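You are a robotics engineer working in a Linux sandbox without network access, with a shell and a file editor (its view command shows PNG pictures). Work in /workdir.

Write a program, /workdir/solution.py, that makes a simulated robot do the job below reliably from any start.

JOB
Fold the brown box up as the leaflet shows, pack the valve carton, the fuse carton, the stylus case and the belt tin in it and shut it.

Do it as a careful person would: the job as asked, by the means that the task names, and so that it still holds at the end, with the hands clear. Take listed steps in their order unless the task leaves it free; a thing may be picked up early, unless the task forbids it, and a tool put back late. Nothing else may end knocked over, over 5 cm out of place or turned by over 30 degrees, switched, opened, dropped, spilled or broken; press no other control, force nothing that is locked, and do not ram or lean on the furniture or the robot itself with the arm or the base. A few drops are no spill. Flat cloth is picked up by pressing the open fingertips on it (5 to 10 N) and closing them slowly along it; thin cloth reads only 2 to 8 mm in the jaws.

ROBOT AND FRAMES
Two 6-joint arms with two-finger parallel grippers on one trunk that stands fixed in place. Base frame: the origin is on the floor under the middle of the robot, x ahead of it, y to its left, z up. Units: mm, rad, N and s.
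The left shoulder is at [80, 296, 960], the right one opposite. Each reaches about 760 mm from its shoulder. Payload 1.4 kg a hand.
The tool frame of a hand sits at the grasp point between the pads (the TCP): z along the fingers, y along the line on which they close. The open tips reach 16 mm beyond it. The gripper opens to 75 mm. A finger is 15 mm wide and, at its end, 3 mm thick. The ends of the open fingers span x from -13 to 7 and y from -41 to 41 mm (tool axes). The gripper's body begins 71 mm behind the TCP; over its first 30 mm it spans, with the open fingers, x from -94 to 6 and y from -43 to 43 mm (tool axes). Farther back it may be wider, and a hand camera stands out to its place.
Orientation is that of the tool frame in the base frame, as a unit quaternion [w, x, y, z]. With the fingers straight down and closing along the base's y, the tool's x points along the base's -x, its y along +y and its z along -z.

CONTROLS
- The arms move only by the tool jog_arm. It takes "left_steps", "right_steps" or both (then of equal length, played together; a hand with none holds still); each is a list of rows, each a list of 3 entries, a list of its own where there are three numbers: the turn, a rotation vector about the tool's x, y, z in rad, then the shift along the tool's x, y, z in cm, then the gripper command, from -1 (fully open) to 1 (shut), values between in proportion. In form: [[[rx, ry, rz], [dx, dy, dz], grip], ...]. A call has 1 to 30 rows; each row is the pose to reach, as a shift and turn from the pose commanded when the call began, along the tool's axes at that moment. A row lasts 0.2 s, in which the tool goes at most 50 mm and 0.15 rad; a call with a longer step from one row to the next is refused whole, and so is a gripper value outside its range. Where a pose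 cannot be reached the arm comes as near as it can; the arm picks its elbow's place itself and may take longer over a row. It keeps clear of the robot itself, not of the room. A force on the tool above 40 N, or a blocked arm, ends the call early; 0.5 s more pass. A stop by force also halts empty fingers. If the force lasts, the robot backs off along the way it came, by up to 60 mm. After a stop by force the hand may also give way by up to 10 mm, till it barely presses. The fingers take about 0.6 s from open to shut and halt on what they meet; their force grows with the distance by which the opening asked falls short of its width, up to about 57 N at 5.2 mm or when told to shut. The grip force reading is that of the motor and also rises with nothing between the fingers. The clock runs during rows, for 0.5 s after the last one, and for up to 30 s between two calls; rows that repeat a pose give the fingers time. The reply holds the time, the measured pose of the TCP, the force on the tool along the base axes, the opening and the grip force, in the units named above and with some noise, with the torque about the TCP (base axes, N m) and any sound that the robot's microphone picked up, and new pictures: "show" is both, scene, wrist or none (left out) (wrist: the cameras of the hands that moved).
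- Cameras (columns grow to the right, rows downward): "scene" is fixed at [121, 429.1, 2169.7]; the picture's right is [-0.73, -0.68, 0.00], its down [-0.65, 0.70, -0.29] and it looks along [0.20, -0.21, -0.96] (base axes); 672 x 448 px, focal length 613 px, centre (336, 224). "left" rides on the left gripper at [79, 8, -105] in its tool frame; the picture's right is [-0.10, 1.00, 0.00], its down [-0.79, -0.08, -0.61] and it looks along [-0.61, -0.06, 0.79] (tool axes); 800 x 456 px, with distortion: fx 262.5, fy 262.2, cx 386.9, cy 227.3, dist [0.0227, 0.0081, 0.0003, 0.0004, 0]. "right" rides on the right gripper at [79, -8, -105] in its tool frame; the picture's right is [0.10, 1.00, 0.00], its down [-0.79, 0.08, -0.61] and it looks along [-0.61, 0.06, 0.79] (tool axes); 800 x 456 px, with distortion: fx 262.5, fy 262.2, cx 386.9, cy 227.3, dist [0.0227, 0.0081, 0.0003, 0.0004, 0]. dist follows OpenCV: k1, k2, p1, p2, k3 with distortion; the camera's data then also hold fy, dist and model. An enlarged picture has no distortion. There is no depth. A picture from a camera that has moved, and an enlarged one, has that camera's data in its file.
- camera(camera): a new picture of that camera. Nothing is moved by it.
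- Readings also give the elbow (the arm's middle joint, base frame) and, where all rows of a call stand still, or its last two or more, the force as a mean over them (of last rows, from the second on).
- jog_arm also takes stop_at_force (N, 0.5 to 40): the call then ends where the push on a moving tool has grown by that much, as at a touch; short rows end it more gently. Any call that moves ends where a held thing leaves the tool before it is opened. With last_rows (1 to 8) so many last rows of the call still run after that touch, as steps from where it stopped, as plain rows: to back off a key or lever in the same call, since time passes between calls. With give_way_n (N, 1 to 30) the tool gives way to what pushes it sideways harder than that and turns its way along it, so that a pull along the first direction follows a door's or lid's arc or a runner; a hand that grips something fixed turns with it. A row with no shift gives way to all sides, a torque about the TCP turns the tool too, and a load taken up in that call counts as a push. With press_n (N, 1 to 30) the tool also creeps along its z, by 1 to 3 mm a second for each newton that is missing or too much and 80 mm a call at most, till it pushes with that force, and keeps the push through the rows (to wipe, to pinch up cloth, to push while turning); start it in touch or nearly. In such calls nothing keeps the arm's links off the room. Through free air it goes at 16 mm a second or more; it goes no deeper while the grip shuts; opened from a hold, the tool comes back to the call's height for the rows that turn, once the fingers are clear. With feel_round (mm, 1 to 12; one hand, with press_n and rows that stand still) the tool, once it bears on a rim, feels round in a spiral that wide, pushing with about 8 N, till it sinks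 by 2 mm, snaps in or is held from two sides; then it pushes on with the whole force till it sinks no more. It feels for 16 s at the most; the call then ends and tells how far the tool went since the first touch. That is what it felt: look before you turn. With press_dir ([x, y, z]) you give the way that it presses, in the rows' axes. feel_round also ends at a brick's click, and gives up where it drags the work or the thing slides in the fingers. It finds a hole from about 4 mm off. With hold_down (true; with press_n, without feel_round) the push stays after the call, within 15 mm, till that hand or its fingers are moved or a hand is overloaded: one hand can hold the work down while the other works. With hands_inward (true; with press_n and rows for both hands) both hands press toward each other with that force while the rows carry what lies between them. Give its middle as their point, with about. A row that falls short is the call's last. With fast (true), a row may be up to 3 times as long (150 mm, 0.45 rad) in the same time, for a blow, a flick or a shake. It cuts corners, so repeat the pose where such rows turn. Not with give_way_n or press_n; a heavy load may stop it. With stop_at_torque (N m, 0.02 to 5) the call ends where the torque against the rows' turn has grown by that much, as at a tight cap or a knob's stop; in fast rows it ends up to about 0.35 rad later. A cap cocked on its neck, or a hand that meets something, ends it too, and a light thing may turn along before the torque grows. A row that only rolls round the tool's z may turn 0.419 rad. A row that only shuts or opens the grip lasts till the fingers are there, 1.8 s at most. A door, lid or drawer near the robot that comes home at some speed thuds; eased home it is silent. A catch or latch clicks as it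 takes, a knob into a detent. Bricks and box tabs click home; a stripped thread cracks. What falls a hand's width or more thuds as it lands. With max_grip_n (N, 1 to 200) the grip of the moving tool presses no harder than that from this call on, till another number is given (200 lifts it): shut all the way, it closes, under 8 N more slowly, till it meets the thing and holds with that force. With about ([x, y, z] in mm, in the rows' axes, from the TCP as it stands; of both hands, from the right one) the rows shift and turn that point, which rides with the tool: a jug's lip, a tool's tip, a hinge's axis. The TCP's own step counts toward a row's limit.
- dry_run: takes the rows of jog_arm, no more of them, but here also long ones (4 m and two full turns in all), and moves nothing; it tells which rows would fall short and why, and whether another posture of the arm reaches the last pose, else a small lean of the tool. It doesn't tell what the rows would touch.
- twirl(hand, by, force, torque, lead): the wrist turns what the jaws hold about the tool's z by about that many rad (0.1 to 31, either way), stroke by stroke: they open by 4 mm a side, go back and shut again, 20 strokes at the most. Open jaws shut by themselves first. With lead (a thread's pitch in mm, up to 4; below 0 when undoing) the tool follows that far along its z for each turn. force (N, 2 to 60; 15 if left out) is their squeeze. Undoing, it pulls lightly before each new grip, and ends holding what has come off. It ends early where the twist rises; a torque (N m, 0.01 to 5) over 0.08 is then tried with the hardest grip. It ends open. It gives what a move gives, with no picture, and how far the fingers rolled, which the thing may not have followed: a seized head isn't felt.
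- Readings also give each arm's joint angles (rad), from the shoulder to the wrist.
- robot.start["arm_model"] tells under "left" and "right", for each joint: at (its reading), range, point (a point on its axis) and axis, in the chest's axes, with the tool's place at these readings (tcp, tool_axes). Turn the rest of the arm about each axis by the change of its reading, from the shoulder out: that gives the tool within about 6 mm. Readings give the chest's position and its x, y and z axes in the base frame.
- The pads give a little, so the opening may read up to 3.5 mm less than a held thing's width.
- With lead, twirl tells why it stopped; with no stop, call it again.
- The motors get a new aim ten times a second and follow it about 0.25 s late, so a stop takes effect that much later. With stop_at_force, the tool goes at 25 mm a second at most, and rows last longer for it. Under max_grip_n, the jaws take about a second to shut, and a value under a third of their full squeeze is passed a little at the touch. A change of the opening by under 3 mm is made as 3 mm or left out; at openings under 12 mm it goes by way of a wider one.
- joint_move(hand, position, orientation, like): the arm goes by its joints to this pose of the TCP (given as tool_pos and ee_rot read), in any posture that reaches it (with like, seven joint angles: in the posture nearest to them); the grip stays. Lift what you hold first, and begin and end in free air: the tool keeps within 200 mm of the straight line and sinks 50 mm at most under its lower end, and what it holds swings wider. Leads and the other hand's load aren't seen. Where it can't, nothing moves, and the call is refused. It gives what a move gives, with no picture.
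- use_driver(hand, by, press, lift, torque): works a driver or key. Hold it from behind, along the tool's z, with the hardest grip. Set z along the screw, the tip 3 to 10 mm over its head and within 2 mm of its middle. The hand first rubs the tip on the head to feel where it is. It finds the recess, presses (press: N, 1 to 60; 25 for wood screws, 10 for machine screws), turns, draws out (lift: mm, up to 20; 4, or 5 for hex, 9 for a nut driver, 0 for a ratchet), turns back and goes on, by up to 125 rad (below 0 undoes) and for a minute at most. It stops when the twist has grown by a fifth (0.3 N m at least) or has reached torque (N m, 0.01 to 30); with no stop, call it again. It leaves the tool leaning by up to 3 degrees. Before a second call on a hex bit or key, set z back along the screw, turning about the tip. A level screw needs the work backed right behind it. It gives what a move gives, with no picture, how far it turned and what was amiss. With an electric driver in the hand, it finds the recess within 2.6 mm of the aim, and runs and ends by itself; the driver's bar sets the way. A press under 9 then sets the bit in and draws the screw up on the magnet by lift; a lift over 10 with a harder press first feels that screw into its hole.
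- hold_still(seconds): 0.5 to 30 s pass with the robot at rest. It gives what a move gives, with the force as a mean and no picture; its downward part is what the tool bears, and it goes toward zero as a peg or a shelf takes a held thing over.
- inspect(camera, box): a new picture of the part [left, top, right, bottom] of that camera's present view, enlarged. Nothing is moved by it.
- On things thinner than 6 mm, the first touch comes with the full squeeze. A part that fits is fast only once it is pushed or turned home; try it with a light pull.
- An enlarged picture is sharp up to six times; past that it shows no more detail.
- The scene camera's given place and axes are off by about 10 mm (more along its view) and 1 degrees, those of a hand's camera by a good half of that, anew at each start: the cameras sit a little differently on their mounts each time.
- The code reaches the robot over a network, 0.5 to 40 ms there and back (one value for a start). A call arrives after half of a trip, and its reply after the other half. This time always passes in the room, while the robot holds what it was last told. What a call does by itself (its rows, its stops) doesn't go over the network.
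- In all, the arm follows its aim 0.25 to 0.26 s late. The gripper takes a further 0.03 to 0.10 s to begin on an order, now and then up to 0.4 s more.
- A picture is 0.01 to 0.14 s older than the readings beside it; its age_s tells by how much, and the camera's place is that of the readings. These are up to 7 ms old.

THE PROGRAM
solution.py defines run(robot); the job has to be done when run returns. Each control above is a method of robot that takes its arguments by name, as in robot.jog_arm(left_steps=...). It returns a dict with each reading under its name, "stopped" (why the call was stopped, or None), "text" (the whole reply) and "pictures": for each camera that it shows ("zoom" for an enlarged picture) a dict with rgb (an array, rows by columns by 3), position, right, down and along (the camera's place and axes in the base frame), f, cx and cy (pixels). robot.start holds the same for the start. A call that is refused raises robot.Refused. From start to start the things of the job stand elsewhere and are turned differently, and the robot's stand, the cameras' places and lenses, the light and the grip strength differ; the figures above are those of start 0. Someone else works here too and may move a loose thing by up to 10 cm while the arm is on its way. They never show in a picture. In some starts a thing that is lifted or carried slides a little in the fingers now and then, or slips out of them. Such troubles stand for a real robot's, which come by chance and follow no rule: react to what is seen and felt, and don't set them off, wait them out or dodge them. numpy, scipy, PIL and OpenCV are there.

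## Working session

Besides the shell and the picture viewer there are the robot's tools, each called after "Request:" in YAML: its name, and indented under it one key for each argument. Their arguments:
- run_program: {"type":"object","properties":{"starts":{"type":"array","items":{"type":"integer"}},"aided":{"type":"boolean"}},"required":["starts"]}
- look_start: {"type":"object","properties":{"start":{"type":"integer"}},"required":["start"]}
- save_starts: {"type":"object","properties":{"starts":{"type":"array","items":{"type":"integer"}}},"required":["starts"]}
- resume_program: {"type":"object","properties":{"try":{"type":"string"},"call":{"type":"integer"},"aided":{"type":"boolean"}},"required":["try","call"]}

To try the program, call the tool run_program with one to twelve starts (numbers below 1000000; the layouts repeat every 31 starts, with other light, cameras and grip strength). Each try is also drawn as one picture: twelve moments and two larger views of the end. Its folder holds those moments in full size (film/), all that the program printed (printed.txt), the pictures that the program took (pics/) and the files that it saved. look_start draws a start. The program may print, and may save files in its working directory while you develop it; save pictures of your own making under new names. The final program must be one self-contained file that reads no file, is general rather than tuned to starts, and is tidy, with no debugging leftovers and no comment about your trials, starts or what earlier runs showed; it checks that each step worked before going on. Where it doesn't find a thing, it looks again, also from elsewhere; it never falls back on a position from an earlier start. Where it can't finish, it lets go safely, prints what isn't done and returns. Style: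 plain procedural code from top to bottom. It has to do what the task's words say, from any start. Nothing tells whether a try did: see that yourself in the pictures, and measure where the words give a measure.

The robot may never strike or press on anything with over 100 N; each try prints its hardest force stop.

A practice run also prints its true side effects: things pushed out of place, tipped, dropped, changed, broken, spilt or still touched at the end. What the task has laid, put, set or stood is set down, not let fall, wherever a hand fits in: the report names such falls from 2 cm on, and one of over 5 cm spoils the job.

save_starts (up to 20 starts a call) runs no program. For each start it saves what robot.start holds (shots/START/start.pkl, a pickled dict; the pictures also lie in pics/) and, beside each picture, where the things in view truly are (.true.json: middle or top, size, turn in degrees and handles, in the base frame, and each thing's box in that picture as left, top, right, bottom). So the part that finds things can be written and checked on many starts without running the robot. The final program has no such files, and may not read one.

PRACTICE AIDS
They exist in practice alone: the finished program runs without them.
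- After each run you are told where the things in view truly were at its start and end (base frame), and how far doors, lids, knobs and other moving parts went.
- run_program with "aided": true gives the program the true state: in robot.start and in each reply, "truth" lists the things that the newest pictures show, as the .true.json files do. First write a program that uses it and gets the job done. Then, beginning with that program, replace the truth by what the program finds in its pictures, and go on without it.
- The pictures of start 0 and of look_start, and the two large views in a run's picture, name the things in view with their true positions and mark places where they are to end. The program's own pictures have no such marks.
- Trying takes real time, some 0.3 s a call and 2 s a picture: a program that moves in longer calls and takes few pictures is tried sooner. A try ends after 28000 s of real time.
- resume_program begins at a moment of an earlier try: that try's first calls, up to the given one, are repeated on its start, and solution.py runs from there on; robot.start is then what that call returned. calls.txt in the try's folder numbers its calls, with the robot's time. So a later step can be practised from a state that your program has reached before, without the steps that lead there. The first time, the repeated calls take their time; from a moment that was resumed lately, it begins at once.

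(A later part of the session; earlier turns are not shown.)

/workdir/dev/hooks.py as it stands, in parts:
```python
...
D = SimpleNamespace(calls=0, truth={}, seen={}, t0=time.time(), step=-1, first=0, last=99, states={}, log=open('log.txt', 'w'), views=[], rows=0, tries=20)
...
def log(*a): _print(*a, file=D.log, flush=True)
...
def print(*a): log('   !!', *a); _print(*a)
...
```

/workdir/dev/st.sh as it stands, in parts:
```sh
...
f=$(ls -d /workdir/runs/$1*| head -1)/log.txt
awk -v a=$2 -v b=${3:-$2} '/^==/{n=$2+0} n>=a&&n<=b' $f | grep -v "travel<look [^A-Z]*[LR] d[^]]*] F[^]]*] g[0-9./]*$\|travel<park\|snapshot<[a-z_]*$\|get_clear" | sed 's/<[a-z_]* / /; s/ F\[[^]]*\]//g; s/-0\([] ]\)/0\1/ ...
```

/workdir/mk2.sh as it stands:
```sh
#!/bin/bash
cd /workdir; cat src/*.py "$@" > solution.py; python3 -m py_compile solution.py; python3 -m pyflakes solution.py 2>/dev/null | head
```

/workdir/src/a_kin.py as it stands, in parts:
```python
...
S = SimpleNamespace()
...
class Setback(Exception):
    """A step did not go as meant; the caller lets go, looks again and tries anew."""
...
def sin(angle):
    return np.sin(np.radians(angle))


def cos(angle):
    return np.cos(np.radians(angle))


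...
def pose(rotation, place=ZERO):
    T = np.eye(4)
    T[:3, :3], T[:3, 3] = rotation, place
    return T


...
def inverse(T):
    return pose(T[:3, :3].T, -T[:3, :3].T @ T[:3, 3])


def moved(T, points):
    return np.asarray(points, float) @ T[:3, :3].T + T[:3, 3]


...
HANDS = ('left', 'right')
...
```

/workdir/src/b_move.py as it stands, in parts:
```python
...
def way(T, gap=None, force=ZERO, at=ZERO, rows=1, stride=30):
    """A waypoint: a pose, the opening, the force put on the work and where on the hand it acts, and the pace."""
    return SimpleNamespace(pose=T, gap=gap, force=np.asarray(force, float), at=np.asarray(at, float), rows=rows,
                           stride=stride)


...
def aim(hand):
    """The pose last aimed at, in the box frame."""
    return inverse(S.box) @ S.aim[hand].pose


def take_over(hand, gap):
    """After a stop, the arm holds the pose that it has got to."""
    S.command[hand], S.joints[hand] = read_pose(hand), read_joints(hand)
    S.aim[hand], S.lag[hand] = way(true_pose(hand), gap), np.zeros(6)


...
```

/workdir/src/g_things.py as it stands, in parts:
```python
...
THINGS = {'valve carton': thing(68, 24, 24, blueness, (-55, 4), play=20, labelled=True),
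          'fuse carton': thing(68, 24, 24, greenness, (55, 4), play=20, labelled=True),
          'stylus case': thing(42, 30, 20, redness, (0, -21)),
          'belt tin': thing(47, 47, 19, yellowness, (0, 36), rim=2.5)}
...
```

Request:
run_program:
  starts: [151963,593691,876319,830443,791365,79585,274607,135257,518767,788507]
  aided: true

```text
start 151963: the program ran to its end; ended at 1170 s after 452 calls; force stops 0; side effects: none; picture: runs/108_start151963/film.png
truly, at the start (base frame, mm): brown box middle [475.0, 260.0, 741.0], turned -11.0 degrees; valve carton middle [323.0, -82.0, 762.0], turned -84.0 degrees; brown box inside top [475.0, 262.0, 743.0], turned -11.0 degrees; fuse carton middle [393.0, -107.0, 762.0], turned -99.0 degrees; stylus case middle [463.0, -71.0, 760.0], turned -78.0 degrees; belt tin middle [538.0, -101.0, 759.0], turned -90.0 degrees; brown box left front ear middle [339.0, 189.0, 741.0], turned to -0.0 degrees (shut 90.0, open 0.0); brown box left side middle [356.0, 282.0, 741.0], turned to 0.0 degrees (shut 90.0, open 0.0); brown box front wall middle [457.0, 169.0, 741.0], turned to -0.0 degrees (shut 90.0, open 0.0); brown box wall top middle [452.0, 142.0, 741.0], turned to -0.0 degrees (shut 90.0, open 0.0); brown box inner wall middle [447.0, 115.0, 741.0], turned to -0.0 degrees (shut 90.0, open 0.0); brown box left back ear middle [373.0, 374.0, 741.0], turned to 0.0 degrees (shut 90.0, open 0.0); brown box back wall middle [492.0, 352.0, 741.0], turned to -0.0 degrees (shut 90.0, open 0.0); putty tin middle [520.0, -325.0, 757.0], turned -100.0 degrees; brown box left lid wing middle [400.0, 462.0, 741.0], turned to 0.0 degrees (shut 90.0, open 0.0); brown box right front ear middle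 [576.0, 145.0, 741.0], turned to -0.0 degrees (shut 90.0, open 0.0)
truly, at the end (base frame, mm): brown box middle [357.0, 100.0, 741.0], turned -11.0 degrees; brown box inside top [358.0, 101.0, 743.0], turned -11.0 degrees; brown box left back ear middle [301.0, 177.0, 766.0], turned to 89.4 degrees (shut 90.0, open 0.0); brown box back wall middle [371.0, 168.0, 766.0], turned to 87.5 degrees (shut 90.0, open 0.0); putty tin middle [520.0, -325.0, 757.0], turned -100.0 degrees; brown box left lid wing middle [269.0, 122.0, 768.0], turned to 92.5 degrees (shut 90.0, open 0.0); brown box left side middle [263.0, 118.0, 766.0], turned to 89.7 degrees (shut 90.0, open 0.0); brown box lid middle [359.0, 107.0, 786.0], turned to 95.2 degrees (shut 90.0, open 0.0); brown box left front ear middle [279.0, 47.0, 766.0], turned to 89.6 degrees (shut 90.0, open 0.0); record brush middle [615.0, -325.0, 759.0], turned -8.0 degrees; brown box wall top middle [345.0, 35.0, 790.0], turned to 88.8 degrees (shut 90.0, open 0.0); order board middle [438.0, -91.0, 745.0], turned -90.0 degrees; brown box lid flap middle [347.0, 43.0, 764.0], turned to 83.6 degrees (shut 90.0, open 0.0); brown box right side middle [452.0, 82.0, 766.0], turned to 89.7 degrees (shut 90.0, open 0.0); brown box inner wall middle [346.0, 38.0, 766.0], turned to 91.1 degrees (shut 90.0, open 0.0)
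truly, parts that move: brown box left front ear turns from 90 (shut) to 0 (open) degrees: -0 at the start, -2.4 to 139.8 on the way, 89.6 at the end; brown box left side turns from 90 (shut) to 0 (open) degrees: 0 at the start, 0 to 136.6 on the way, 89.7 at the end; brown box front wall turns from 90 (shut) to 0 (open) degrees: -0 at the start, -3.4 to 91.3 on the way, 89.4 at the end; brown box wall top turns from 90 (shut) to 0 (open) degrees: -0 at the start, -0.2 to 98.4 on the way, 88.8 at the end; brown box inner wall turns from 90 (shut) to 0 (open) degrees: -0 at the start, -0 to 107 on the way, 91.1 at the end; brown box left back ear turns from 90 (shut) to 0 (open) degrees: 0 at the start, -2.4 to 139.8 on the way, 89.4 at the end; brown box back wall turns from 90 (shut) to 0 (open) degrees: -0 at the start, -0.7 to 90.5 on the way, 87.5 at the end; brown box left lid wing turns from 90 (shut) to 0 (open) degrees: 0 at the start, 0 to 168.9 on the way, 92.5 at the end
0:37 1:32 2:36 3:60 4:32 5:48 6:4 7:35 8:41 9:21 10:25 11:14 12:12 13:12 14:12 15:24 16:6 real 983s cpu 82s

start 593691: the program ran to its end; ended at 1132 s after 440 calls; force stops 0; side effects: none; picture: runs/108_start593691/film.png
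truly, at the start (base frame, mm): brown box middle [431.0, 222.0, 741.0], turned -14.0 degrees; valve carton middle [328.0, -103.0, 762.0], turned -89.0 degrees; brown box inside top [431.0, 224.0, 743.0], turned -14.0 degrees; fuse carton middle [395.0, -134.0, 762.0], turned -104.0 degrees; stylus case middle [468.0, -105.0, 760.0], turned -83.0 degrees; belt tin middle [540.0, -142.0, 759.0], turned -95.0 degrees; brown box left front ear middle [290.0, 160.0, 741.0], turned to -0.0 degrees (shut 90.0, open 0.0); brown box wall top middle [400.0, 105.0, 741.0], turned to -0.0 degrees (shut 90.0, open 0.0); brown box inner wall middle [394.0, 79.0, 741.0], turned to -0.0 degrees (shut 90.0, open 0.0); brown box front wall middle [407.0, 132.0, 741.0], turned to -0.0 degrees (shut 90.0, open 0.0); brown box left side middle [314.0, 252.0, 741.0], turned to 0.0 degrees (shut 90.0, open 0.0); putty tin middle [520.0, -375.0, 757.0], turned -100.0 degrees; brown box right front ear middle [524.0, 100.0, 741.0], turned to -0.0 degrees (shut 90.0, open 0.0); brown box left back ear middle [337.0, 342.0, 741.0], turned to 0.0 degrees (shut 90.0, open 0.0); brown box back wall middle [454.0, 312.0, 741.0], turned to -0.0 degrees (shut 90.0, open 0.0); brown box right side middle [547.0, 192.0, 741.0], turned to 0.0 degrees (shut 90.0, open 0.0)
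truly, at the end (base frame, mm): brown box middle [357.0, 89.0, 741.0], turned -10.0 degrees; brown box inside top [357.0, 91.0, 743.0], turned -10.0 degrees; brown box left back ear middle [300.0, 167.0, 766.0], turned to 89.4 degrees (shut 90.0, open 0.0); putty tin middle [520.0, -375.0, 757.0], turned -100.0 degrees; brown box back wall middle [369.0, 158.0, 766.0], turned to 87.6 degrees (shut 90.0, open 0.0); brown box left lid wing middle [268.0, 110.0, 768.0], turned to 93.9 degrees (shut 90.0, open 0.0); brown box left side middle [262.0, 106.0, 766.0], turned to 89.7 degrees (shut 90.0, open 0.0); brown box lid middle [358.0, 96.0, 786.0], turned to 95.2 degrees (shut 90.0, open 0.0); order board middle [442.0, -123.0, 745.0], turned -95.0 degrees; record brush middle [615.0, -375.0, 759.0], turned -8.0 degrees; brown box left front ear middle [279.0, 36.0, 766.0], turned to 89.6 degrees (shut 90.0, open 0.0)
truly, parts that move: brown box left front ear turns from 90 (shut) to 0 (open) degrees: -0 at the start, -2.8 to 139.9 on the way, 89.6 at the end; brown box wall top turns from 90 (shut) to 0 (open) degrees: -0 at the start, -0.2 to 97.8 on the way, 91.1 at the end; brown box inner wall turns from 90 (shut) to 0 (open) degrees: -0 at the start, -0 to 104.5 on the way, 88 at the end; brown box front wall turns from 90 (shut) to 0 (open) degrees: -0 at the start, -2.5 to 91.3 on the way, 89.4 at the end; brown box left side turns from 90 (shut) to 0 (open) degrees: 0 at the start, 0 to 137.1 on the way, 89.7 at the end; brown box right front ear turns from 90 (shut) to 0 (open) degrees: -0 at the start, -3.2 to 140 on the way, 89.6 at the end; brown box left back ear turns from 90 (shut) to 0 (open) degrees: 0 at the start, -2.8 to 139.3 on the way, 89.4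 at the end; brown box back wall turns from 90 (shut) to 0 (open) degrees: -0 at the start, -0.8 to 90.5 on the way, 87.6 at the end
0:37 1:26 2:28 3:60 4:33 5:47 6:4 7:37 8:40 9:20 10:26 11:14 12:12 13:12 14:13 15:24 16:6 real 985s cpu 82s

start 876319: the program ran to its end; ended at 1224 s after 474 calls; force stops 0; side effects: none; picture: runs/108_start876319/film.png
truly, at the start (base frame, mm): brown box middle [476.0, 35.0, 741.0], turned -13.0 degrees; valve carton middle [376.0, -237.0, 762.0], turned -108.0 degrees; brown box inside top [476.0, 37.0, 743.0], turned -13.0 degrees; fuse carton middle [430.0, -288.0, 762.0], turned -123.0 degrees; stylus case middle [508.0, -284.0, 760.0], turned -102.0 degrees; belt tin middle [565.0, -342.0, 759.0], turned -114.0 degrees; brown box left front ear middle [337.0, -30.0, 741.0], turned to -0.0 degrees (shut 90.0, open 0.0); brown box left side middle [358.0, 62.0, 741.0], turned to 0.0 degrees (shut 90.0, open 0.0); brown box left back ear middle [379.0, 153.0, 741.0], turned to 0.0 degrees (shut 90.0, open 0.0); brown box front wall middle [455.0, -56.0, 741.0], turned to -0.0 degrees (shut 90.0, open 0.0); brown box wall top middle [449.0, -82.0, 741.0], turned to -0.0 degrees (shut 90.0, open 0.0); brown box inner wall middle [443.0, -108.0, 741.0], turned to -0.0 degrees (shut 90.0, open 0.0); order board middle [477.0, -293.0, 745.0], turned -114.0 degrees; brown box back wall middle [496.0, 126.0, 741.0], turned to -0.0 degrees (shut 90.0, open 0.0); brown box left lid wing middle [410.0, 240.0, 741.0], turned to 0.0 degrees (shut 90.0, open 0.0); brown box lid middle [516.0, 212.0, 741.0], turned to -0.0 degrees (shut 90.0, open 0.0)
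truly, at the end (base frame, mm): brown box middle [382.0, 15.0, 741.0], turned -10.0 degrees; brown box inside top [382.0, 17.0, 743.0], turned -10.0 degrees; order board middle [477.0, -293.0, 745.0], turned -114.0 degrees; putty tin middle [570.0, -475.0, 757.0], turned -100.0 degrees; brown box left back ear middle [325.0, 92.0, 766.0], turned to 89.4 degrees (shut 90.0, open 0.0); brown box back wall middle [394.0, 84.0, 766.0], turned to 87.6 degrees (shut 90.0, open 0.0); brown box wall top middle [371.0, -50.0, 789.0], turned to 92.8 degrees (shut 90.0, open 0.0); brown box left front ear middle [304.0, -38.0, 766.0], turned to 89.6 degrees (shut 90.0, open 0.0); brown box front wall middle [370.0, -53.0, 766.0], turned to 89.4 degrees (shut 90.0, open 0.0); brown box left lid wing middle [294.0, 36.0, 768.0], turned to 94.6 degrees (shut 90.0, open 0.0); brown box inner wall middle [371.0, -46.0, 766.0], turned to 86.4 degrees (shut 90.0, open 0.0); brown box left side middle [287.0, 32.0, 766.0], turned to 89.7 degrees (shut 90.0, open 0.0); brown box lid flap middle [372.0, -42.0, 763.0], turned to 84.3 degrees (shut 90.0, open 0.0)
truly, parts that move: brown box left front ear turns from 90 (shut) to 0 (open) degrees: -0 at the start, -1.9 to 141.1 on the way, 89.6 at the end; brown box left side turns from 90 (shut) to 0 (open) degrees: 0 at the start, 0 to 136.2 on the way, 89.7 at the end; brown box left back ear turns from 90 (shut) to 0 (open) degrees: 0 at the start, -1.9 to 139.2 on the way, 89.4 at the end; brown box front wall turns from 90 (shut) to 0 (open) degrees: -0 at the start, -7.1 to 91.5 on the way, 89.4 at the end; brown box wall top turns from 90 (shut) to 0 (open) degrees: -0 at the start, -0.1 to 97.9 on the way, 92.8 at the end; brown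 box inner wall turns from 90 (shut) to 0 (open) degrees: -0 at the start, -0 to 102.3 on the way, 86.4 at the end; brown box back wall turns from 90 (shut) to 0 (open) degrees: -0 at the start, -0.7 to 90.5 on the way, 87.6 at the end; brown box left lid wing turns from 90 (shut) to 0 (open) degrees: 0 at the start, 0 to 171.5 on the way, 94.6 at the end
0:37 1:34 2:38 3:60 4:35 5:52 6:4 7:35 8:48 9:30 10:26 11:14 12:12 13:14 14:13 15:15 16:6 real 1032s cpu 100s

start 830443: the program ran to its end; ended at 1151 s after 466 calls; force stops 0; side effects: none; picture: runs/108_start830443/film.png
truly, at the start (base frame, mm): brown box middle [505.0, 92.0, 741.0], turned 29.0 degrees; valve carton middle [640.0, -262.0, 762.0], turned 95.0 degrees; brown box inside top [504.0, 94.0, 743.0], turned 29.0 degrees; fuse carton middle [571.0, -235.0, 762.0], turned 80.0 degrees; stylus case middle [500.0, -268.0, 760.0], turned 101.0 degrees; belt tin middle [426.0, -237.0, 759.0], turned 89.0 degrees; brown box left back ear middle [354.0, 116.0, 741.0], turned to 0.0 degrees (shut 90.0, open 0.0); brown box left side middle [399.0, 35.0, 741.0], turned to 0.0 degrees (shut 90.0, open 0.0); brown box left lid wing middle [320.0, 202.0, 741.0], turned to 0.0 degrees (shut 90.0, open 0.0); order board middle [526.0, -249.0, 745.0], turned 89.0 degrees; brown box left front ear middle [444.0, -49.0, 741.0], turned to -0.0 degrees (shut 90.0, open 0.0); brown box back wall middle [460.0, 174.0, 741.0], turned to -0.0 degrees (shut 90.0, open 0.0); brown box lid middle [418.0, 252.0, 741.0], turned to -0.0 degrees (shut 90.0, open 0.0); brown box lid flap middle [378.0, 325.0, 741.0], turned to 0.0 degrees (shut 90.0, open 0.0); brown box front wall middle [549.0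, 10.0, 741.0], turned to -0.0 degrees (shut 90.0, open 0.0); putty tin middle [570.0, -425.0, 757.0], turned -100.0 degrees
truly, at the end (base frame, mm): brown box middle [400.0, 101.0, 741.0], turned 4.0 degrees; brown box inside top [400.0, 103.0, 743.0], turned 4.0 degrees; brown box left back ear middle [326.0, 163.0, 766.0], turned to 89.4 degrees (shut 90.0, open 0.0); brown box back wall middle [396.0, 171.0, 766.0], turned to 87.6 degrees (shut 90.0, open 0.0); brown box left lid wing middle [309.0, 100.0, 768.0], turned to 95.4 degrees (shut 90.0, open 0.0); brown box left side middle [304.0, 95.0, 766.0], turned to 89.7 degrees (shut 90.0, open 0.0); putty tin middle [570.0, -425.0, 757.0], turned -100.0 degrees; brown box lid middle [399.0, 108.0, 786.0], turned to 95.4 degrees (shut 90.0, open 0.0); order board middle [526.0, -249.0, 745.0], turned 89.0 degrees; brown box left front ear middle [337.0, 31.0, 766.0], turned to 89.6 degrees (shut 90.0, open 0.0); brown box right side middle [496.0, 107.0, 766.0], turned to 89.7 degrees (shut 90.0, open 0.0)
truly, parts that move: brown box left back ear turns from 90 (shut) to 0 (open) degrees: 0 at the start, -1.8 to 139.8 on the way, 89.4 at the end; brown box left side turns from 90 (shut) to 0 (open) degrees: 0 at the start, 0 to 135.9 on the way, 89.7 at the end; brown box left lid wing turns from 90 (shut) to 0 (open) degrees: 0 at the start, 0 to 172 on the way, 95.4 at the end; brown box left front ear turns from 90 (shut) to 0 (open) degrees: -0 at the start, -1.7 to 139.8 on the way, 89.6 at the end; brown box back wall turns from 90 (shut) to 0 (open) degrees: -0 at the start, -0.9 to 90.5 on the way, 87.6 at the end; brown box lid turns from 90 (shut) to 0 (open) degrees: -0 at the start, -0.3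 to 95.4 on the way, 95.4 at the end; brown box lid flap turns from 90 (shut) to 0 (open) degrees: 0 at the start, 0 to 122.6 on the way, 84.3 at the end; brown box front wall turns from 90 (shut) to 0 (open) degrees: -0 at the start, -5.6 to 91.4 on the way, 89.4 at the end
0:37 1:36 2:35 3:59 4:34 5:47 6:4 7:36 8:55 9:20 10:25 11:16 12:12 13:14 14:14 15:15 16:6 real 973s cpu 91s

start 791365: the program ran to its end; ended at 1282 s after 510 calls; force stops 0; side effects: none; picture: runs/108_start791365/film.png
truly, at the start (base frame, mm): brown box middle [432.0, 262.0, 741.0], turned -38.0 degrees; valve carton middle [362.0, -67.0, 762.0], turned -92.0 degrees; brown box inside top [433.0, 263.0, 743.0], turned -38.0 degrees; fuse carton middle [428.0, -102.0, 762.0], turned -107.0 degrees; stylus case middle [502.0, -76.0, 760.0], turned -86.0 degrees; belt tin middle [573.0, -116.0, 759.0], turned -98.0 degrees; brown box front wall middle [375.0, 188.0, 741.0], turned to -0.0 degrees (shut 90.0, open 0.0); brown box wall top middle [358.0, 167.0, 741.0], turned to -0.0 degrees (shut 90.0, open 0.0); brown box inner wall middle [341.0, 145.0, 741.0], turned to 0.0 degrees (shut 90.0, open 0.0); brown box left front ear middle [279.0, 261.0, 741.0], turned to -0.0 degrees (shut 90.0, open 0.0); brown box left side middle [337.0, 336.0, 741.0], turned to 0.0 degrees (shut 90.0, open 0.0); brown box right front ear middle [469.0, 113.0, 741.0], turned to -0.0 degrees (shut 90.0, open 0.0); brown box right side middle [527.0, 188.0, 741.0], turned to 0.0 degrees (shut 90.0, open 0.0); brown box back wall middle [489.0, 335.0, 741.0], turned to -0.0 degrees (shut 90.0, open 0.0); brown box left back ear middle [394.0, 409.0, 741.0], turned to 0.0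 degrees (shut 90.0, open 0.0); brown box right back ear middle [584.0, 261.0, 741.0], turned to 0.0 degrees (shut 90.0, open 0.0)
truly, at the end (base frame, mm): brown box middle [389.0, 103.0, 741.0], turned -11.0 degrees; brown box inside top [389.0, 104.0, 743.0], turned -11.0 degrees; brown box back wall middle [403.0, 171.0, 766.0], turned to 87.6 degrees (shut 90.0, open 0.0); brown box left lid wing middle [300.0, 125.0, 768.0], turned to 90.7 degrees (shut 90.0, open 0.0); brown box left side middle [294.0, 121.0, 766.0], turned to 89.7 degrees (shut 90.0, open 0.0); brown box lid middle [390.0, 110.0, 786.0], turned to 95.3 degrees (shut 90.0, open 0.0); putty tin middle [570.0, -325.0, 757.0], turned -100.0 degrees; brown box left front ear middle [310.0, 51.0, 766.0], turned to 89.6 degrees (shut 90.0, open 0.0); brown box wall top middle [376.0, 38.0, 790.0], turned to 86.4 degrees (shut 90.0, open 0.0); brown box lid flap middle [378.0, 46.0, 763.0], turned to 84.4 degrees (shut 90.0, open 0.0); brown box inner wall middle [377.0, 42.0, 766.0], turned to 92.8 degrees (shut 90.0, open 0.0)
truly, parts that move: brown box front wall turns from 90 (shut) to 0 (open) degrees: -0 at the start, -1.8 to 91 on the way, 89.4 at the end; brown box wall top turns from 90 (shut) to 0 (open) degrees: -0 at the start, -0.1 to 98.5 on the way, 86.4 at the end; brown box inner wall turns from 90 (shut) to 0 (open) degrees: 0 at the start, 0 to 106.7 on the way, 92.8 at the end; brown box left front ear turns from 90 (shut) to 0 (open) degrees: -0 at the start, -2.7 to 139.7 on the way, 89.6 at the end; brown box left side turns from 90 (shut) to 0 (open) degrees: 0 at the start, 0 to 137.2 on the way, 89.7 at the end; brown box right front ear turns from 90 (shut) to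 0 (open) degrees: -0 at the start, -3.1 to 139.6 on the way, 89.6 at the end; brown box right side turns from 90 (shut) to 0 (open) degrees: 0 at the start, 0 to 137.5 on the way, 89.7 at the end; brown box back wall turns from 90 (shut) to 0 (open) degrees: -0 at the start, -0.7 to 90.5 on the way, 87.6 at the end
While trying to fold the right side up: the left hand did not get hold of the right side
0:37 1:50 2:34 3:59 4:55 5:49 6:4 7:44 8:49 9:21 10:25 11:24 12:12 13:12 14:13 15:15 16:6 real 1144s cpu 114s

start 79585: the program ran to its end; ended at 1202 s after 458 calls; force stops 0; side effects: none; picture: runs/108_start79585/film.png
truly, at the start (base frame, mm): brown box middle [425.0, 156.0, 741.0], turned -23.0 degrees; valve carton middle [550.0, -174.0, 762.0], turned 110.0 degrees; brown box inside top [426.0, 157.0, 743.0], turned -23.0 degrees; fuse carton middle [476.0, -167.0, 762.0], turned 95.0 degrees; stylus case middle [416.0, -217.0, 760.0], turned 116.0 degrees; belt tin middle [336.0, -206.0, 759.0], turned 104.0 degrees; brown box left front ear middle [277.0, 117.0, 741.0], turned to -0.0 degrees (shut 90.0, open 0.0); brown box inner wall middle [366.0, 20.0, 741.0], turned to -0.0 degrees (shut 90.0, open 0.0); brown box wall top middle [377.0, 45.0, 741.0], turned to -0.0 degrees (shut 90.0, open 0.0); brown box front wall middle [388.0, 70.0, 741.0], turned to -0.0 degrees (shut 90.0, open 0.0); brown box left side middle [314.0, 204.0, 741.0], turned to 0.0 degrees (shut 90.0, open 0.0); order board middle [436.0, -192.0, 745.0], turned 104.0 degrees; brown box left back ear middle [351.0, 289.0, 741.0], turned to 0.0 degrees (shut 90.0, open 0.0); brown box right front ear middle [498.0, 21.0, 741.0], turned to -0.0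 degrees (shut 90.0, open 0.0); brown box back wall middle [462.0, 241.0, 741.0], turned to -0.0 degrees (shut 90.0, open 0.0); brown box right side middle [536.0, 108.0, 741.0], turned to 0.0 degrees (shut 90.0, open 0.0)
truly, at the end (base frame, mm): brown box middle [358.0, 46.0, 741.0], turned -11.0 degrees; brown box inside top [358.0, 47.0, 743.0], turned -11.0 degrees; putty tin middle [520.0, -425.0, 757.0], turned -100.0 degrees; order board middle [436.0, -192.0, 745.0], turned 104.0 degrees; brown box left back ear middle [301.0, 123.0, 766.0], turned to 89.4 degrees (shut 90.0, open 0.0); brown box back wall middle [370.0, 115.0, 766.0], turned to 87.6 degrees (shut 90.0, open 0.0); brown box left lid wing middle [269.0, 67.0, 768.0], turned to 93.3 degrees (shut 90.0, open 0.0); brown box left side middle [263.0, 63.0, 766.0], turned to 89.7 degrees (shut 90.0, open 0.0); record brush middle [615.0, -425.0, 759.0], turned -8.0 degrees; brown box lid middle [359.0, 53.0, 786.0], turned to 95.4 degrees (shut 90.0, open 0.0); brown box wall top middle [345.0, -19.0, 790.0], turned to 89.8 degrees (shut 90.0, open 0.0)
truly, parts that move: brown box left front ear turns from 90 (shut) to 0 (open) degrees: -0 at the start, -2.5 to 140 on the way, 89.6 at the end; brown box inner wall turns from 90 (shut) to 0 (open) degrees: -0 at the start, -0 to 106.4 on the way, 89.4 at the end; brown box wall top turns from 90 (shut) to 0 (open) degrees: -0 at the start, -0.1 to 98.3 on the way, 89.8 at the end; brown box front wall turns from 90 (shut) to 0 (open) degrees: -0 at the start, -4.5 to 91.3 on the way, 89.4 at the end; brown box left side turns from 90 (shut) to 0 (open) degrees: 0 at the start, 0 to 136.9 on the way, 89.7 at the end; brown box left back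 ear turns from 90 (shut) to 0 (open) degrees: 0 at the start, -2.6 to 139.6 on the way, 89.4 at the end; brown box right front ear turns from 90 (shut) to 0 (open) degrees: -0 at the start, -3.2 to 139.9 on the way, 89.6 at the end; brown box back wall turns from 90 (shut) to 0 (open) degrees: -0 at the start, -0.8 to 90.5 on the way, 87.6 at the end
0:37 1:33 2:37 3:60 4:34 5:49 6:4 7:36 8:48 9:20 10:25 11:15 12:14 13:12 14:12 15:15 16:6 real 1024s cpu 89s

start 274607: the program ran to its end; ended at 1145 s after 434 calls; force stops 0; side effects: none; picture: runs/108_start274607/film.png
truly, at the start (base frame, mm): brown box middle [482.0, 141.0, 741.0], turned -2.0 degrees; valve carton middle [364.0, -198.0, 762.0], turned -78.0 degrees; brown box inside top [482.0, 143.0, 743.0], turned -2.0 degrees; fuse carton middle [436.0, -216.0, 762.0], turned -93.0 degrees; stylus case middle [502.0, -175.0, 760.0], turned -72.0 degrees; belt tin middle [580.0, -197.0, 759.0], turned -84.0 degrees; brown box left front ear middle [359.0, 50.0, 741.0], turned to -0.0 degrees (shut 90.0, open 0.0); brown box left side middle [362.0, 145.0, 741.0], turned to 0.0 degrees (shut 90.0, open 0.0); brown box left back ear middle [365.0, 238.0, 741.0], turned to 0.0 degrees (shut 90.0, open 0.0); brown box front wall middle [479.0, 48.0, 741.0], turned to -0.0 degrees (shut 90.0, open 0.0); brown box wall top middle [478.0, 21.0, 741.0], turned to -0.0 degrees (shut 90.0, open 0.0); brown box inner wall middle [478.0, -6.0, 741.0], turned to -0.0 degrees (shut 90.0, open 0.0); order board middle [479.0, -197.0, 745.0], turned -84.0 degrees; brown box back wall middle [485.0, 235.0, 741.0], turned to -0.0 degrees (shut 90.0, open 0.0); brown box left lid wing middle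 [378.0, 329.0, 741.0], turned to 0.0 degrees (shut 90.0, open 0.0); brown box right front ear middle [600.0, 43.0, 741.0], turned to -0.0 degrees (shut 90.0, open 0.0)
truly, at the end (base frame, mm): brown box middle [389.0, 49.0, 741.0], turned -10.0 degrees; brown box inside top [389.0, 50.0, 743.0], turned -10.0 degrees; brown box left back ear middle [331.0, 125.0, 766.0], turned to 89.4 degrees (shut 90.0, open 0.0); putty tin middle [570.0, -425.0, 757.0], turned -100.0 degrees; order board middle [479.0, -197.0, 745.0], turned -84.0 degrees; brown box back wall middle [401.0, 118.0, 766.0], turned to 87.6 degrees (shut 90.0, open 0.0); brown box left lid wing middle [300.0, 69.0, 768.0], turned to 94.2 degrees (shut 90.0, open 0.0); brown box left side middle [294.0, 65.0, 766.0], turned to 89.7 degrees (shut 90.0, open 0.0); brown box lid middle [390.0, 56.0, 786.0], turned to 95.3 degrees (shut 90.0, open 0.0)
truly, parts that move: brown box left front ear turns from 90 (shut) to 0 (open) degrees: -0 at the start, -2.1 to 142.1 on the way, 89.6 at the end; brown box left side turns from 90 (shut) to 0 (open) degrees: 0 at the start, 0 to 136.4 on the way, 89.7 at the end; brown box left back ear turns from 90 (shut) to 0 (open) degrees: 0 at the start, -2.2 to 138.2 on the way, 89.4 at the end; brown box front wall turns from 90 (shut) to 0 (open) degrees: -0 at the start, -5 to 91.3 on the way, 89.4 at the end; brown box wall top turns from 90 (shut) to 0 (open) degrees: -0 at the start, -0.2 to 98 on the way, 92.3 at the end; brown box inner wall turns from 90 (shut) to 0 (open) degrees: -0 at the start, -0 to 106.8 on the way, 86.9 at the end; brown box back wall turns from 90 (shut) to 0 (open) degrees: -0 at the start, -0.6 to 90.5 on the way, 87.6 at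 the end; brown box left lid wing turns from 90 (shut) to 0 (open) degrees: 0 at the start, 0 to 172 on the way, 94.2 at the end
0:37 1:26 2:24 3:51 4:31 5:47 6:4 7:36 8:48 9:20 10:26 11:24 12:14 13:12 14:12 15:15 16:6 real 978s cpu 110s

start 135257: the program ran to its end; ended at 1312 s after 524 calls; force stops 1, the hardest at 40 N; side effects: none; picture: runs/108_start135257/film.png
truly, at the start (base frame, mm): brown box middle [544.0, 254.0, 741.0], turned 30.0 degrees; valve carton middle [428.0, -56.0, 762.0], turned -118.0 degrees; brown box inside top [543.0, 255.0, 743.0], turned 30.0 degrees; fuse carton middle [472.0, -116.0, 762.0], turned -133.0 degrees; stylus case middle [550.0, -125.0, 760.0], turned -112.0 degrees; belt tin middle [596.0, -192.0, 759.0], turned -124.0 degrees; brown box left back ear middle [393.0, 275.0, 741.0], turned to 0.0 degrees (shut 90.0, open 0.0); brown box left side middle [439.0, 194.0, 741.0], turned to 0.0 degrees (shut 90.0, open 0.0); brown box left lid wing middle [357.0, 359.0, 741.0], turned to 0.0 degrees (shut 90.0, open 0.0); brown box left front ear middle [486.0, 111.0, 741.0], turned to -0.0 degrees (shut 90.0, open 0.0); brown box back wall middle [498.0, 335.0, 741.0], turned to -0.0 degrees (shut 90.0, open 0.0); brown box lid middle [454.0, 411.0, 741.0], turned to -0.0 degrees (shut 90.0, open 0.0); brown box front wall middle [590.0, 172.0, 741.0], turned to -0.0 degrees (shut 90.0, open 0.0); brown box wall top middle [603.0, 149.0, 741.0], turned to -0.0 degrees (shut 90.0, open 0.0); brown box inner wall middle [617.0, 125.0, 741.0], turned to -0.0 degrees (shut 90.0, open 0.0); brown box lid flap middle [413.0, 484.0, 741.0], turned to 0.0 degrees (shut 90.0, open 0.0)
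truly, at the end (base frame, mm): brown box middle [433.0, 126.0, 741.0], turned -12.0 degrees; brown box inside top [434.0, 127.0, 743.0], turned -12.0 degrees; brown box left lid wing middle [345.0, 149.0, 768.0], turned to 93.4 degrees (shut 90.0, open 0.0); brown box left side middle [339.0, 145.0, 766.0], turned to 89.7 degrees (shut 90.0, open 0.0); brown box back wall middle [448.0, 194.0, 766.0], turned to 87.5 degrees (shut 90.0, open 0.0); brown box lid middle [435.0, 133.0, 786.0], turned to 95.2 degrees (shut 90.0, open 0.0); brown box wall top middle [420.0, 61.0, 790.0], turned to 88.9 degrees (shut 90.0, open 0.0); brown box lid flap middle [422.0, 69.0, 764.0], turned to 83.2 degrees (shut 90.0, open 0.0); brown box inner wall middle [421.0, 64.0, 766.0], turned to 91.3 degrees (shut 90.0, open 0.0); putty tin middle [620.0, -325.0, 757.0], turned -100.0 degrees; brown box front wall middle [420.0, 58.0, 766.0], turned to 89.4 degrees (shut 90.0, open 0.0)
truly, parts that move: brown box left back ear turns from 90 (shut) to 0 (open) degrees: 0 at the start, -2.4 to 140.8 on the way, 89.4 at the end; brown box left side turns from 90 (shut) to 0 (open) degrees: 0 at the start, 0 to 136.9 on the way, 89.7 at the end; brown box left lid wing turns from 90 (shut) to 0 (open) degrees: 0 at the start, 0 to 169.1 on the way, 93.4 at the end; brown box left front ear turns from 90 (shut) to 0 (open) degrees: -0 at the start, -2.5 to 139.2 on the way, 89.6 at the end; brown box back wall turns from 90 (shut) to 0 (open) degrees: -0 at the start, -0.9 to 90.5 on the way, 87.5 at the end; brown box lid turns from 90 (shut) to 0 (open) degrees: -0 at the start, -1 to 95.2 on the way, 95.2 at the end; brown box front wall turns from 90 (shut) to 0 (open) degrees: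 -0 at the start, -3.7 to 91.3 on the way, 89.4 at the end; brown box wall top turns from 90 (shut) to 0 (open) degrees: -0 at the start, -0.1 to 96.2 on the way, 88.9 at the end
While trying to fold the right side up: a move ended early: stopped in row 14 (left hand): the force on the tool passed its limit at 40 N (the readings are from after the stop); the commanded pose is now the measured one
0:38 1:39 2:67 3:59 4:29 5:47 6:0 7:51 8:47 9:29 10:17 11:24 12:12 13:22 14:12 15:24 16:6 real 1115s cpu 102s

start 518767: the program ran to its end; ended at 1109 s after 443 calls; force stops 0; side effects: none; picture: runs/108_start518767/film.png
truly, at the start (base frame, mm): brown box middle [435.0, 200.0, 741.0], turned 39.0 degrees; valve carton middle [363.0, -157.0, 762.0], turned -87.0 degrees; brown box inside top [434.0, 201.0, 743.0], turned 39.0 degrees; fuse carton middle [432.0, -186.0, 762.0], turned -102.0 degrees; stylus case middle [503.0, -155.0, 760.0], turned -81.0 degrees; belt tin middle [577.0, -189.0, 759.0], turned -93.0 degrees; brown box left side middle [341.0, 124.0, 741.0], turned to 0.0 degrees (shut 90.0, open 0.0); brown box left front ear middle [400.0, 50.0, 741.0], turned to -0.0 degrees (shut 90.0, open 0.0); order board middle [477.0, -174.0, 745.0], turned -93.0 degrees; brown box left back ear middle [283.0, 196.0, 741.0], turned to 0.0 degrees (shut 90.0, open 0.0); brown box front wall middle [493.0, 127.0, 741.0], turned to -0.0 degrees (shut 90.0, open 0.0); brown box wall top middle [510.0, 106.0, 741.0], turned to -0.0 degrees (shut 90.0, open 0.0); brown box inner wall middle [527.0, 85.0, 741.0], turned to -0.0 degrees (shut 90.0, open 0.0); brown box back wall middle [376.0, 273.0, 741.0], turned to -0.0 degrees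 (shut 90.0, open 0.0); brown box left lid wing middle [233.0, 274.0, 741.0], turned to 0.0 degrees (shut 90.0, open 0.0); brown box lid middle [321.0, 341.0, 741.0], turned to -0.0 degrees (shut 90.0, open 0.0)
truly, at the end (base frame, mm): brown box middle [390.0, 103.0, 741.0], turned 4.0 degrees; brown box inside top [390.0, 105.0, 743.0], turned 4.0 degrees; brown box left back ear middle [316.0, 165.0, 766.0], turned to 89.4 degrees (shut 90.0, open 0.0); brown box back wall middle [386.0, 173.0, 766.0], turned to 87.6 degrees (shut 90.0, open 0.0); brown box left lid wing middle [299.0, 102.0, 768.0], turned to 93.3 degrees (shut 90.0, open 0.0); brown box left side middle [294.0, 97.0, 766.0], turned to 89.7 degrees (shut 90.0, open 0.0); brown box lid middle [390.0, 110.0, 786.0], turned to 95.4 degrees (shut 90.0, open 0.0); putty tin middle [570.0, -375.0, 757.0], turned -100.0 degrees; order board middle [477.0, -174.0, 745.0], turned -93.0 degrees; brown box right side middle [487.0, 110.0, 766.0], turned to 89.7 degrees (shut 90.0, open 0.0); brown box left front ear middle [327.0, 33.0, 766.0], turned to 89.6 degrees (shut 90.0, open 0.0); brown box wall top middle [394.0, 37.0, 789.0], turned to 92.5 degrees (shut 90.0, open 0.0); brown box lid flap middle [394.0, 46.0, 763.0], turned to 84.2 degrees (shut 90.0, open 0.0)
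truly, parts that move: brown box left side turns from 90 (shut) to 0 (open) degrees: 0 at the start, 0 to 136.2 on the way, 89.7 at the end; brown box left front ear turns from 90 (shut) to 0 (open) degrees: -0 at the start, -2.1 to 140.3 on the way, 89.6 at the end; brown box left back ear turns from 90 (shut) to 0 (open) degrees: 0 at the start, -2 to 139.2 on the way, 89.4 at the end; brown box front wall turns from 90 (shut) to 0 (open) degrees: -0 at the start, -6.1 to 91.3 on the way, 89.4 at the end; brown box wall top turns from 90 (shut) to 0 (open) degrees: -0 at the start, -0.2 to 97.5 on the way, 92.5 at the end; brown box inner wall turns from 90 (shut) to 0 (open) degrees: -0 at the start, -0 to 103.5 on the way, 86.6 at the end; brown box back wall turns from 90 (shut) to 0 (open) degrees: -0 at the start, -0.7 to 90.5 on the way, 87.6 at the end; brown box left lid wing turns from 90 (shut) to 0 (open) degrees: 0 at the start, 0 to 170.4 on the way, 93.3 at the end
0:37 1:26 2:34 3:59 4:34 5:47 6:4 7:35 8:48 9:20 10:25 11:14 12:12 13:12 14:14 15:15 16:6 real 940s cpu 78s

start 788507: the program ran to its end; ended at 1185 s after 456 calls; force stops 0; side effects: none; picture: runs/108_start788507/film.png
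truly, at the start (base frame, mm): brown box middle [507.0, 144.0, 741.0], turned -23.0 degrees; valve carton middle [597.0, -176.0, 762.0], turned 85.0 degrees; brown box inside top [508.0, 146.0, 743.0], turned -23.0 degrees; fuse carton middle [533.0, -139.0, 762.0], turned 70.0 degrees; stylus case middle [458.0, -160.0, 760.0], turned 91.0 degrees; belt tin middle [390.0, -116.0, 759.0], turned 79.0 degrees; brown box left front ear middle [359.0, 103.0, 741.0], turned to -0.0 degrees (shut 90.0, open 0.0); brown box left side middle [396.0, 191.0, 741.0], turned to 0.0 degrees (shut 90.0, open 0.0); brown box front wall middle [471.0, 58.0, 741.0], turned to -0.0 degrees (shut 90.0, open 0.0); brown box wall top middle [460.0, 33.0, 741.0], turned to -0.0 degrees (shut 90.0, open 0.0); brown box left back ear middle [432.0, 276.0, 741.0], turned to 0.0 degrees (shut 90.0, open 0.0); brown box inner wall middle [450.0, 8.0, 741.0], turned to -0.0 degrees (shut 90.0, open 0.0); order board middle [486.0, -145.0, 745.0], turned 79.0 degrees; brown box back wall middle [543.0, 230.0, 741.0], turned to -0.0 degrees (shut 90.0, open 0.0); brown box left lid wing middle [477.0, 356.0, 741.0], turned to 0.0 degrees (shut 90.0, open 0.0); brown box right front ear middle [581.0, 10.0, 741.0], turned to -0.0 degrees (shut 90.0, open 0.0)
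truly, at the end (base frame, mm): brown box middle [384.0, 64.0, 741.0], turned -4.0 degrees; brown box inside top [384.0, 65.0, 743.0], turned -4.0 degrees; brown box left back ear middle [320.0, 134.0, 766.0], turned to 89.4 degrees (shut 90.0, open 0.0); brown box back wall middle [389.0, 134.0, 766.0], turned to 87.6 degrees (shut 90.0, open 0.0); putty tin middle [570.0, -375.0, 757.0], turned -100.0 degrees; brown box left lid wing middle [294.0, 75.0, 768.0], turned to 92.8 degrees (shut 90.0, open 0.0); brown box left side middle [288.0, 71.0, 766.0], turned to 89.7 degrees (shut 90.0, open 0.0); brown box lid middle [385.0, 71.0, 786.0], turned to 95.4 degrees (shut 90.0, open 0.0); order board middle [486.0, -145.0, 745.0], turned 79.0 degrees
truly, parts that move: brown box left front ear turns from 90 (shut) to 0 (open) degrees: -0 at the start, -3 to 139.5 on the way, 89.6 at the end; brown box left side turns from 90 (shut) to 0 (open) degrees: 0 at the start, 0 to 137.3 on the way, 89.7 at the end; brown box front wall turns from 90 (shut) to 0 (open) degrees: -0 at the start, -3.5 to 91.3 on the way, 89.4 at the end; brown box wall top turns from 90 (shut) to 0 (open) degrees: -0 at the start, -0.2 to 97.1 on the way, 87.3 at the end; brown box left back ear turns from 90 (shut) to 0 (open) degrees: 0 at the start, -3 to 139.7 on the way, 89.4 at the end; brown box inner wall turns from 90 (shut) to 0 (open) degrees: -0 at the start, -0 to 106.2 on the way, 91.8 at the end; brown box back wall turns from 90 (shut) to 0 (open) degrees: -0 at the start, -0.6 to 90.5 on the way, 87.6 at the end; brown box left lid wing turns from 90 (shut) to 0 (open) degrees: 0 at the start, 0 to 168.1 on the way, 92.8 at the end
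0:37 1:35 2:36 3:60 4:33 5:47 6:4 7:47 8:40 9:20 10:25 11:14 12:12 13:12 14:12 15:15 16:6 real 989s cpu 86s
```

```bash
cd /workdir; cp -r src bak/src_1815; cat > dev/ends.py <<'E'
"""ends.py RUN : the last true places of the things in the box's frame, before the lid is shut"""
import sys,glob,re,numpy as np,os
for d in sorted(glob.glob(f'/workdir/runs/{sys.argv[1]}*')):
    last={};out={}
    for l in open(d+'/log.txt'):
        if l.startswith('== 15'): break
        for n,v in re.findall(r'(brown|valve|fuse|stylus|belt)\[([-\d ]+)\]',l): last[n]=np.array(v.split(),float)
    b=last['brown'];c,s=np.cos(np.radians(b[3])),np.sin(np.radians(b[3]))
    print(os.path.basename(d)[9:],*[f"{n[0]}({c*(p[0]-b[0])+s*(p[1]-b[1]):.0f},{-s*(p[0]-b[0])+c*(p[1]-b[1]):.0f},{p[2]-740:.0f},{(p[3]-b[3])%180:.0f},t{p[4]:.0f})" for n,p in last.items() if n!='brown'])
E
python3 dev/ends.py 108; awk '/^== 13/,/^== 14/' runs/108_start135257/log.txt | grep -v "snapshot\|travel<\(look\|park\)" | sed 's/<[a-z_]* / /; s/ F\[[^]]*\]//; s/-0\([] ]\)/0\1/g' | cut -c1-120 | head -12; sed -n 1,22p src/g_things.py
```

```text
135257 v(-56,15,16,90,t1) f(53,19,16,90,t1) s(-1,-10,13,90,t0) b(-2,45,13,177,t0)
151963 v(-56,8,15,90,t0) f(55,16,15,91,t0) s(-1,-12,13,90,t1) b(-2,36,13,63,t0)
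274607 v(-57,2,16,90,t1) f(53,4,16,89,t1) s(-2,-20,13,91,t1) b(-2,35,12,64,t0)
518767 v(-56,16,15,90,t0) f(55,15,15,90,t1) s(-1,-12,13,88,t0) b(-3,38,13,58,t0)
593691 v(-56,3,15,91,t0) f(56,6,15,89,t0) s(1,-13,13,89,t0) b(0,37,12,55,t0)
788507 v(-59,3,15,93,t1) f(54,10,16,90,t1) s(-1,-12,13,91,t1) b(-2,37,13,50,t0)
791365 v(-55,10,15,89,t0) f(55,18,15,90,t0) s(-2,-13,13,88,t1) b(-2,43,13,23,t1)
79585 v(-57,3,15,92,t0) f(52,2,15,91,t0) s(-3,-20,13,90,t0) b(-2,37,13,75,t0)
830443 v(-56,12,15,90,t0) f(56,9,16,90,t1) s(0,-11,13,89,t0) b(1,44,13,90,t0)
876319 v(-57,2,15,92,t1) f(52,9,16,89,t1) s(-3,-16,13,88,t0) b(-1,38,12,37,t0)
== 13 pack the stylus case
#461 travel L d[-2 1 0] g31.9/0
#462 take_hold L d[-2 1 -1] g31.9/0
#463 set_jaws L d[-2 1 -2] g1.9/60 brown[412 109 742 -17 0] valve[363 140 755 -108 0] fuse[468 111 755 -107 0]
#464 slide_to L d[-4 1 -1] g1.9/60 brown[436 138 743 -24 1] valve[391 175 756 -115 1] fuse[492 133 756 -115 1]
#465 set_jaws L d[-4 0 -1] g30.0/0 brown[436 138 741 -25 0]
#466 leave_hold L d[0 0 3] g30.0/0
   fit match 0.90 support 171 doubt 0.2 {}
   LOOK [438 145 -24] err [1 5 1] IW99/95 WT80/83
   PLAN [438 145 -24] margin 26 worth -12 
   GRIP slant 38 z [62 0 -79] margin 26
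#470 travel R d[4 3 -1] g74.4/0
# ---------------------------------------------------------------- finding the things to be packed

BOARD, FLOOR = 10.0, 2.8


def rising(value, low, high):
    return np.clip((value - low) / (high - low), 0, 1)


def blueness(r, g, b):
    return rising((b - np.maximum(r, g)) / b, 0.08, 0.22)


def greenness(r, g, b):
    return rising((g - np.maximum(r, b)) / g, 0.06, 0.2)


def redness(r, g, b):
    return rising((r - 3 * g + 2 * b) / r, 0.1, 0.35) * rising(1 - b / r, 0.1, 0.25)


def yellowness(r, g, b):
```

```bash
cd /workdir; sed -n '/^def yellowness/,$p' src/g_things.py; cat > dev/x_drop.py <<'E'
D.drops = {}
_carry1, _pack1 = carry_to, pack
def pack(name):
    D.thing = name
    if not D.drops:
        k = int(S.errors['left'][0] * 1000) % 4
        k = DROP_SHIFT.get(int(round(S.errors['left'][6])), k)
        spots = [25, 0, 130, -40]
        D.drops = {n: spots[(i + k) % 4] for i, n in enumerate(THINGS)}; log('   DROPS', D.drops)
    return _pack1(name)
def carry_to(goal, height):
    global move
    limit = D.drops.get(D.thing)
    if limit is None: return _carry1(goal, height)
    D.drops[D.thing] = None
    _move1 = move
    def move(hand, points, **o):
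        apart = [(abs(moved(inverse(S.box), p.pose[:3, 3])[:2]) - [97, 69]).max() for p in points]
        n = next((i for i, a in enumerate(apart) if a <= limit), len(points) - 1)
        _move1(hand, points[:n + 1], **o)
        _move1(hand, [way(S.aim[hand].pose, 62), way(S.aim[hand].pose, rows=4), way(S.aim[hand].pose, 0), way(S.aim[hand].pose, rows=5)], **o)
        take_over(hand, 0); S.adrift.update(HANDS)
        raise Setback('dev: dropped')
    try: _carry1(goal, height)
    finally: move = _move1
E
grep -h CAL runs/108_start{593691,79585,830443,518767}/log.txt | awk '{print $11}' | tr '\n' ' '
```

```text
def yellowness(r, g, b):
    """Told against the wood and the card round it, since bright light makes these yellowish too."""
    yellow = g / r - 0.3 * b / g
    ground = np.clip(np.median(np.r_[yellow[(b < 0.87 * g) & (g < r)], 0.6]), 0.56, 0.72)
    return rising(yellow - ground, 0.06, 0.13) * rising(b / g, 0.98, 0.92) * rising(g / r, 1.28, 1.18)


def thing(length, width, height, hue, spot=None, play=11, labelled=False, rim=0):
    """A thing goes to its spot in the box, lengthwise along y and with that much play.

    A labelled thing has a white end, and rim is the width of a bare rim round its coloured top.
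    """
    return SimpleNamespace(length=length, width=width, height=height, hue=hue, spot=spot, play=play, labelled=labelled,
                           rim=rim, round=length == width)


THINGS = {'valve carton': thing(68, 24, 24, blueness, (-55, 4), play=20, labelled=True),
          'fuse carton': thing(68, 24, 24, greenness, (55, 4), play=20, labelled=True),
          'stylus case': thing(42, 30, 20, redness, (0, -21)),
          'belt tin': thing(47, 47, 19, yellowness, (0, 36), rim=2.5)}


def from_above(view, middle, height, reach, cell):
    """The level plane at that height round middle as the view shows it: colours against the mat's, and where it shows."""
    x, y = np.mgrid[-reach:reach + 1:cell, -reach:reach + 1:cell]
    cells = np.dstack([x + middle[0], y + middle[1], 0.0 * x + TABLE + height])
    pixels = project(view, moved(inverse(view.pose), cells)).astype('f4')
    colours = (cv2.remap(cv2.GaussianBlur(view.rgb, (0, 0), 0.6), pixels, None, cv2.INTER_LINEAR) + 6) / S.grey[view.hand]
    steep = unit(view.pose[:3, 3] - cells)[..., 2] > 0.45
    return cells, colours.astype('f4'), (lookup(view.room, pixels) > 3) & steep


def outside_of(item, x, y):
    """How far points, given along and across a thing, lie outside its outline."""
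    if item.round:
        return np.hypot(x, y) - item.length / 2 + 0.5
    return np.maximum(abs(x) - item.length / 2, abs(y) - item.width / 2)


def outlines(item, yaw, eye):
    """How far the cells round a thing's top lie outside that top, and outside all of it as seen from eye."""
    x, y = np.mgrid[-60:61, -60:61].astype('f4')
    levels = [(x + (x - eye[0]) * depth / eye[2], y + (y - eye[1]) * depth / eye[2]) for depth in np.linspace(0, item.height, 5)]
    outside = np.array([outside_of(item, u * cos(yaw) + v * sin(yaw), v * cos(yaw) - u * sin(yaw)) for u, v in levels])
    return outside[0] + item.rim, outside.min(0)


def pattern(off_top, off_thing):
    """Weights for a thing's top and against what lies round it."""
    rim, core, ring = (off_top > -4) & (off_top < 0), off_top <= -4, (off_thing > 0.5) & (off_thing < 7)
    return np.dstack([0.6 * rim / rim.sum() + 0.4 * core / core.sum(), -1.6 * ring / ring.sum()]).astype('f4')


def level_under(view, place):
    """How high what a thing stands on is: the box's floor, the board, or the table; None where too little shows."""
    if (abs(moved(inverse(S.box), [*place[:2], TABLE])[:2]) < [95, 68]).all():
        return FLOOR
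    cells, colours, shows = from_above(view, place, BOARD, 60, 3)
    r, g, b = colours[shows & (np.linalg.norm(cells - place, axis=2) > 44)].T
    if len(r) < 650:
        return None
    return BOARD if np.mean(r > 1.25 * b) > 0.3 else 0.0


def match_thing(view, item, place, level):
    """How well a thing near place matches the view at best, and the pose of its underside then.

    A match counts less on the green mat, which holds other work in like colours, and where a label is lacking.
    """
    cells, colours, shows = from_above(view, place, level + item.height, 88, 1)
    (r, g, b), palest = colours.transpose(2, 0, 1), colours.min(2)
    pale = rising(palest / colours.max(2), 0.62, 0.75)
    white = pale * rising(palest / np.median(palest[shows]), 1.25, 1.5)
    label = np.maximum(white, 0.7 * pale * rising(g / r, 1.06, 1.02) * (item.labelled and level > 0))
    likeness = np.where(shows, np.maximum(item.hue(r, g, b), [label, white]), 0.3).transpose(1, 2, 0).astype('f4')
    score, middle, yaw = -np.inf, place, 0
    for turns in ([0], [0]) if item.round else (range(0, 180, 10), range(-8, 9, 2)):
        score, eye = -np.inf, view.pose[:3, 3] - [*middle[:2], cells[0, 0, 2]]
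        for tried in yaw + np.array(turns):
            scores = cv2.matchTemplate(likeness, pattern(*outlines(item, tried, eye)), cv2.TM_CCORR)
            if scores.max() > score:
                score, yaw, (row, column) = scores.max(), tried, np.unravel_index(scores.argmax(), scores.shape)
        middle = cells[row + 60, column + 60]
    (off_top, off_thing), window = outlines(item, yaw, eye), np.s_[row:row + 121, column:column + 121]
    on_green = np.where(shows, g > 1.1 * np.maximum(r, b), 0.3)[window][abs(off_thing - 10) < 8].mean()
    unlabelled = item.labelled and (label * shows)[window][off_top < 0].mean() < 0.1
    return score - 0.35 * max(rising(on_green, 0.12, 0.3), unlabelled), raised(on_table(*middle[:2], yaw), level)


def sightings(view, item, middle, reach):
    """Each place round middle where the thing seems to be, as how well it matches and the pose of its underside."""
    cells, colours, shows = from_above(view, middle, BOARD + item.height, reach, 2)
    hue, found = (item.hue(*colours.transpose(2, 0, 1)) * shows).astype('f4'), []
    stands_out = cv2.GaussianBlur(hue, (0, 0), 5) - cv2.GaussianBlur(hue, (0, 0), 20)
    while stands_out.max() > 0.22 and len(found) < 5:
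        place = cells[np.unravel_index(stands_out.argmax(), hue.shape)]
        stands_out[np.linalg.norm(cells - place, axis=2) < 40] = 0
        level = level_under(view, place)
        if level is None:
            continue
        score, T = match_thing(view, item, place, level)
        if not item.round and score < match_thing(view, thing(39, 39, 30, item.hue), place, level)[0]:
            score = 0
        found.append((score, T))
    return found
1.2, 6.4, -9.2, -5.0, 
```

```bash
cd /workdir; echo "DROP_SHIFT = {1: 0, 6: 1, -9: 2, -5: 3}" >> dev/x_drop.py; python3 dev/mkres.py 108_start593691,108_start79585,108_start830443,108_start518767 11 16 8 dev/x_drop.py
```

```text
resume 108_start593691 call 358
resume 108_start79585 call 383
resume 108_start830443 call 388
resume 108_start518767 call 369
```

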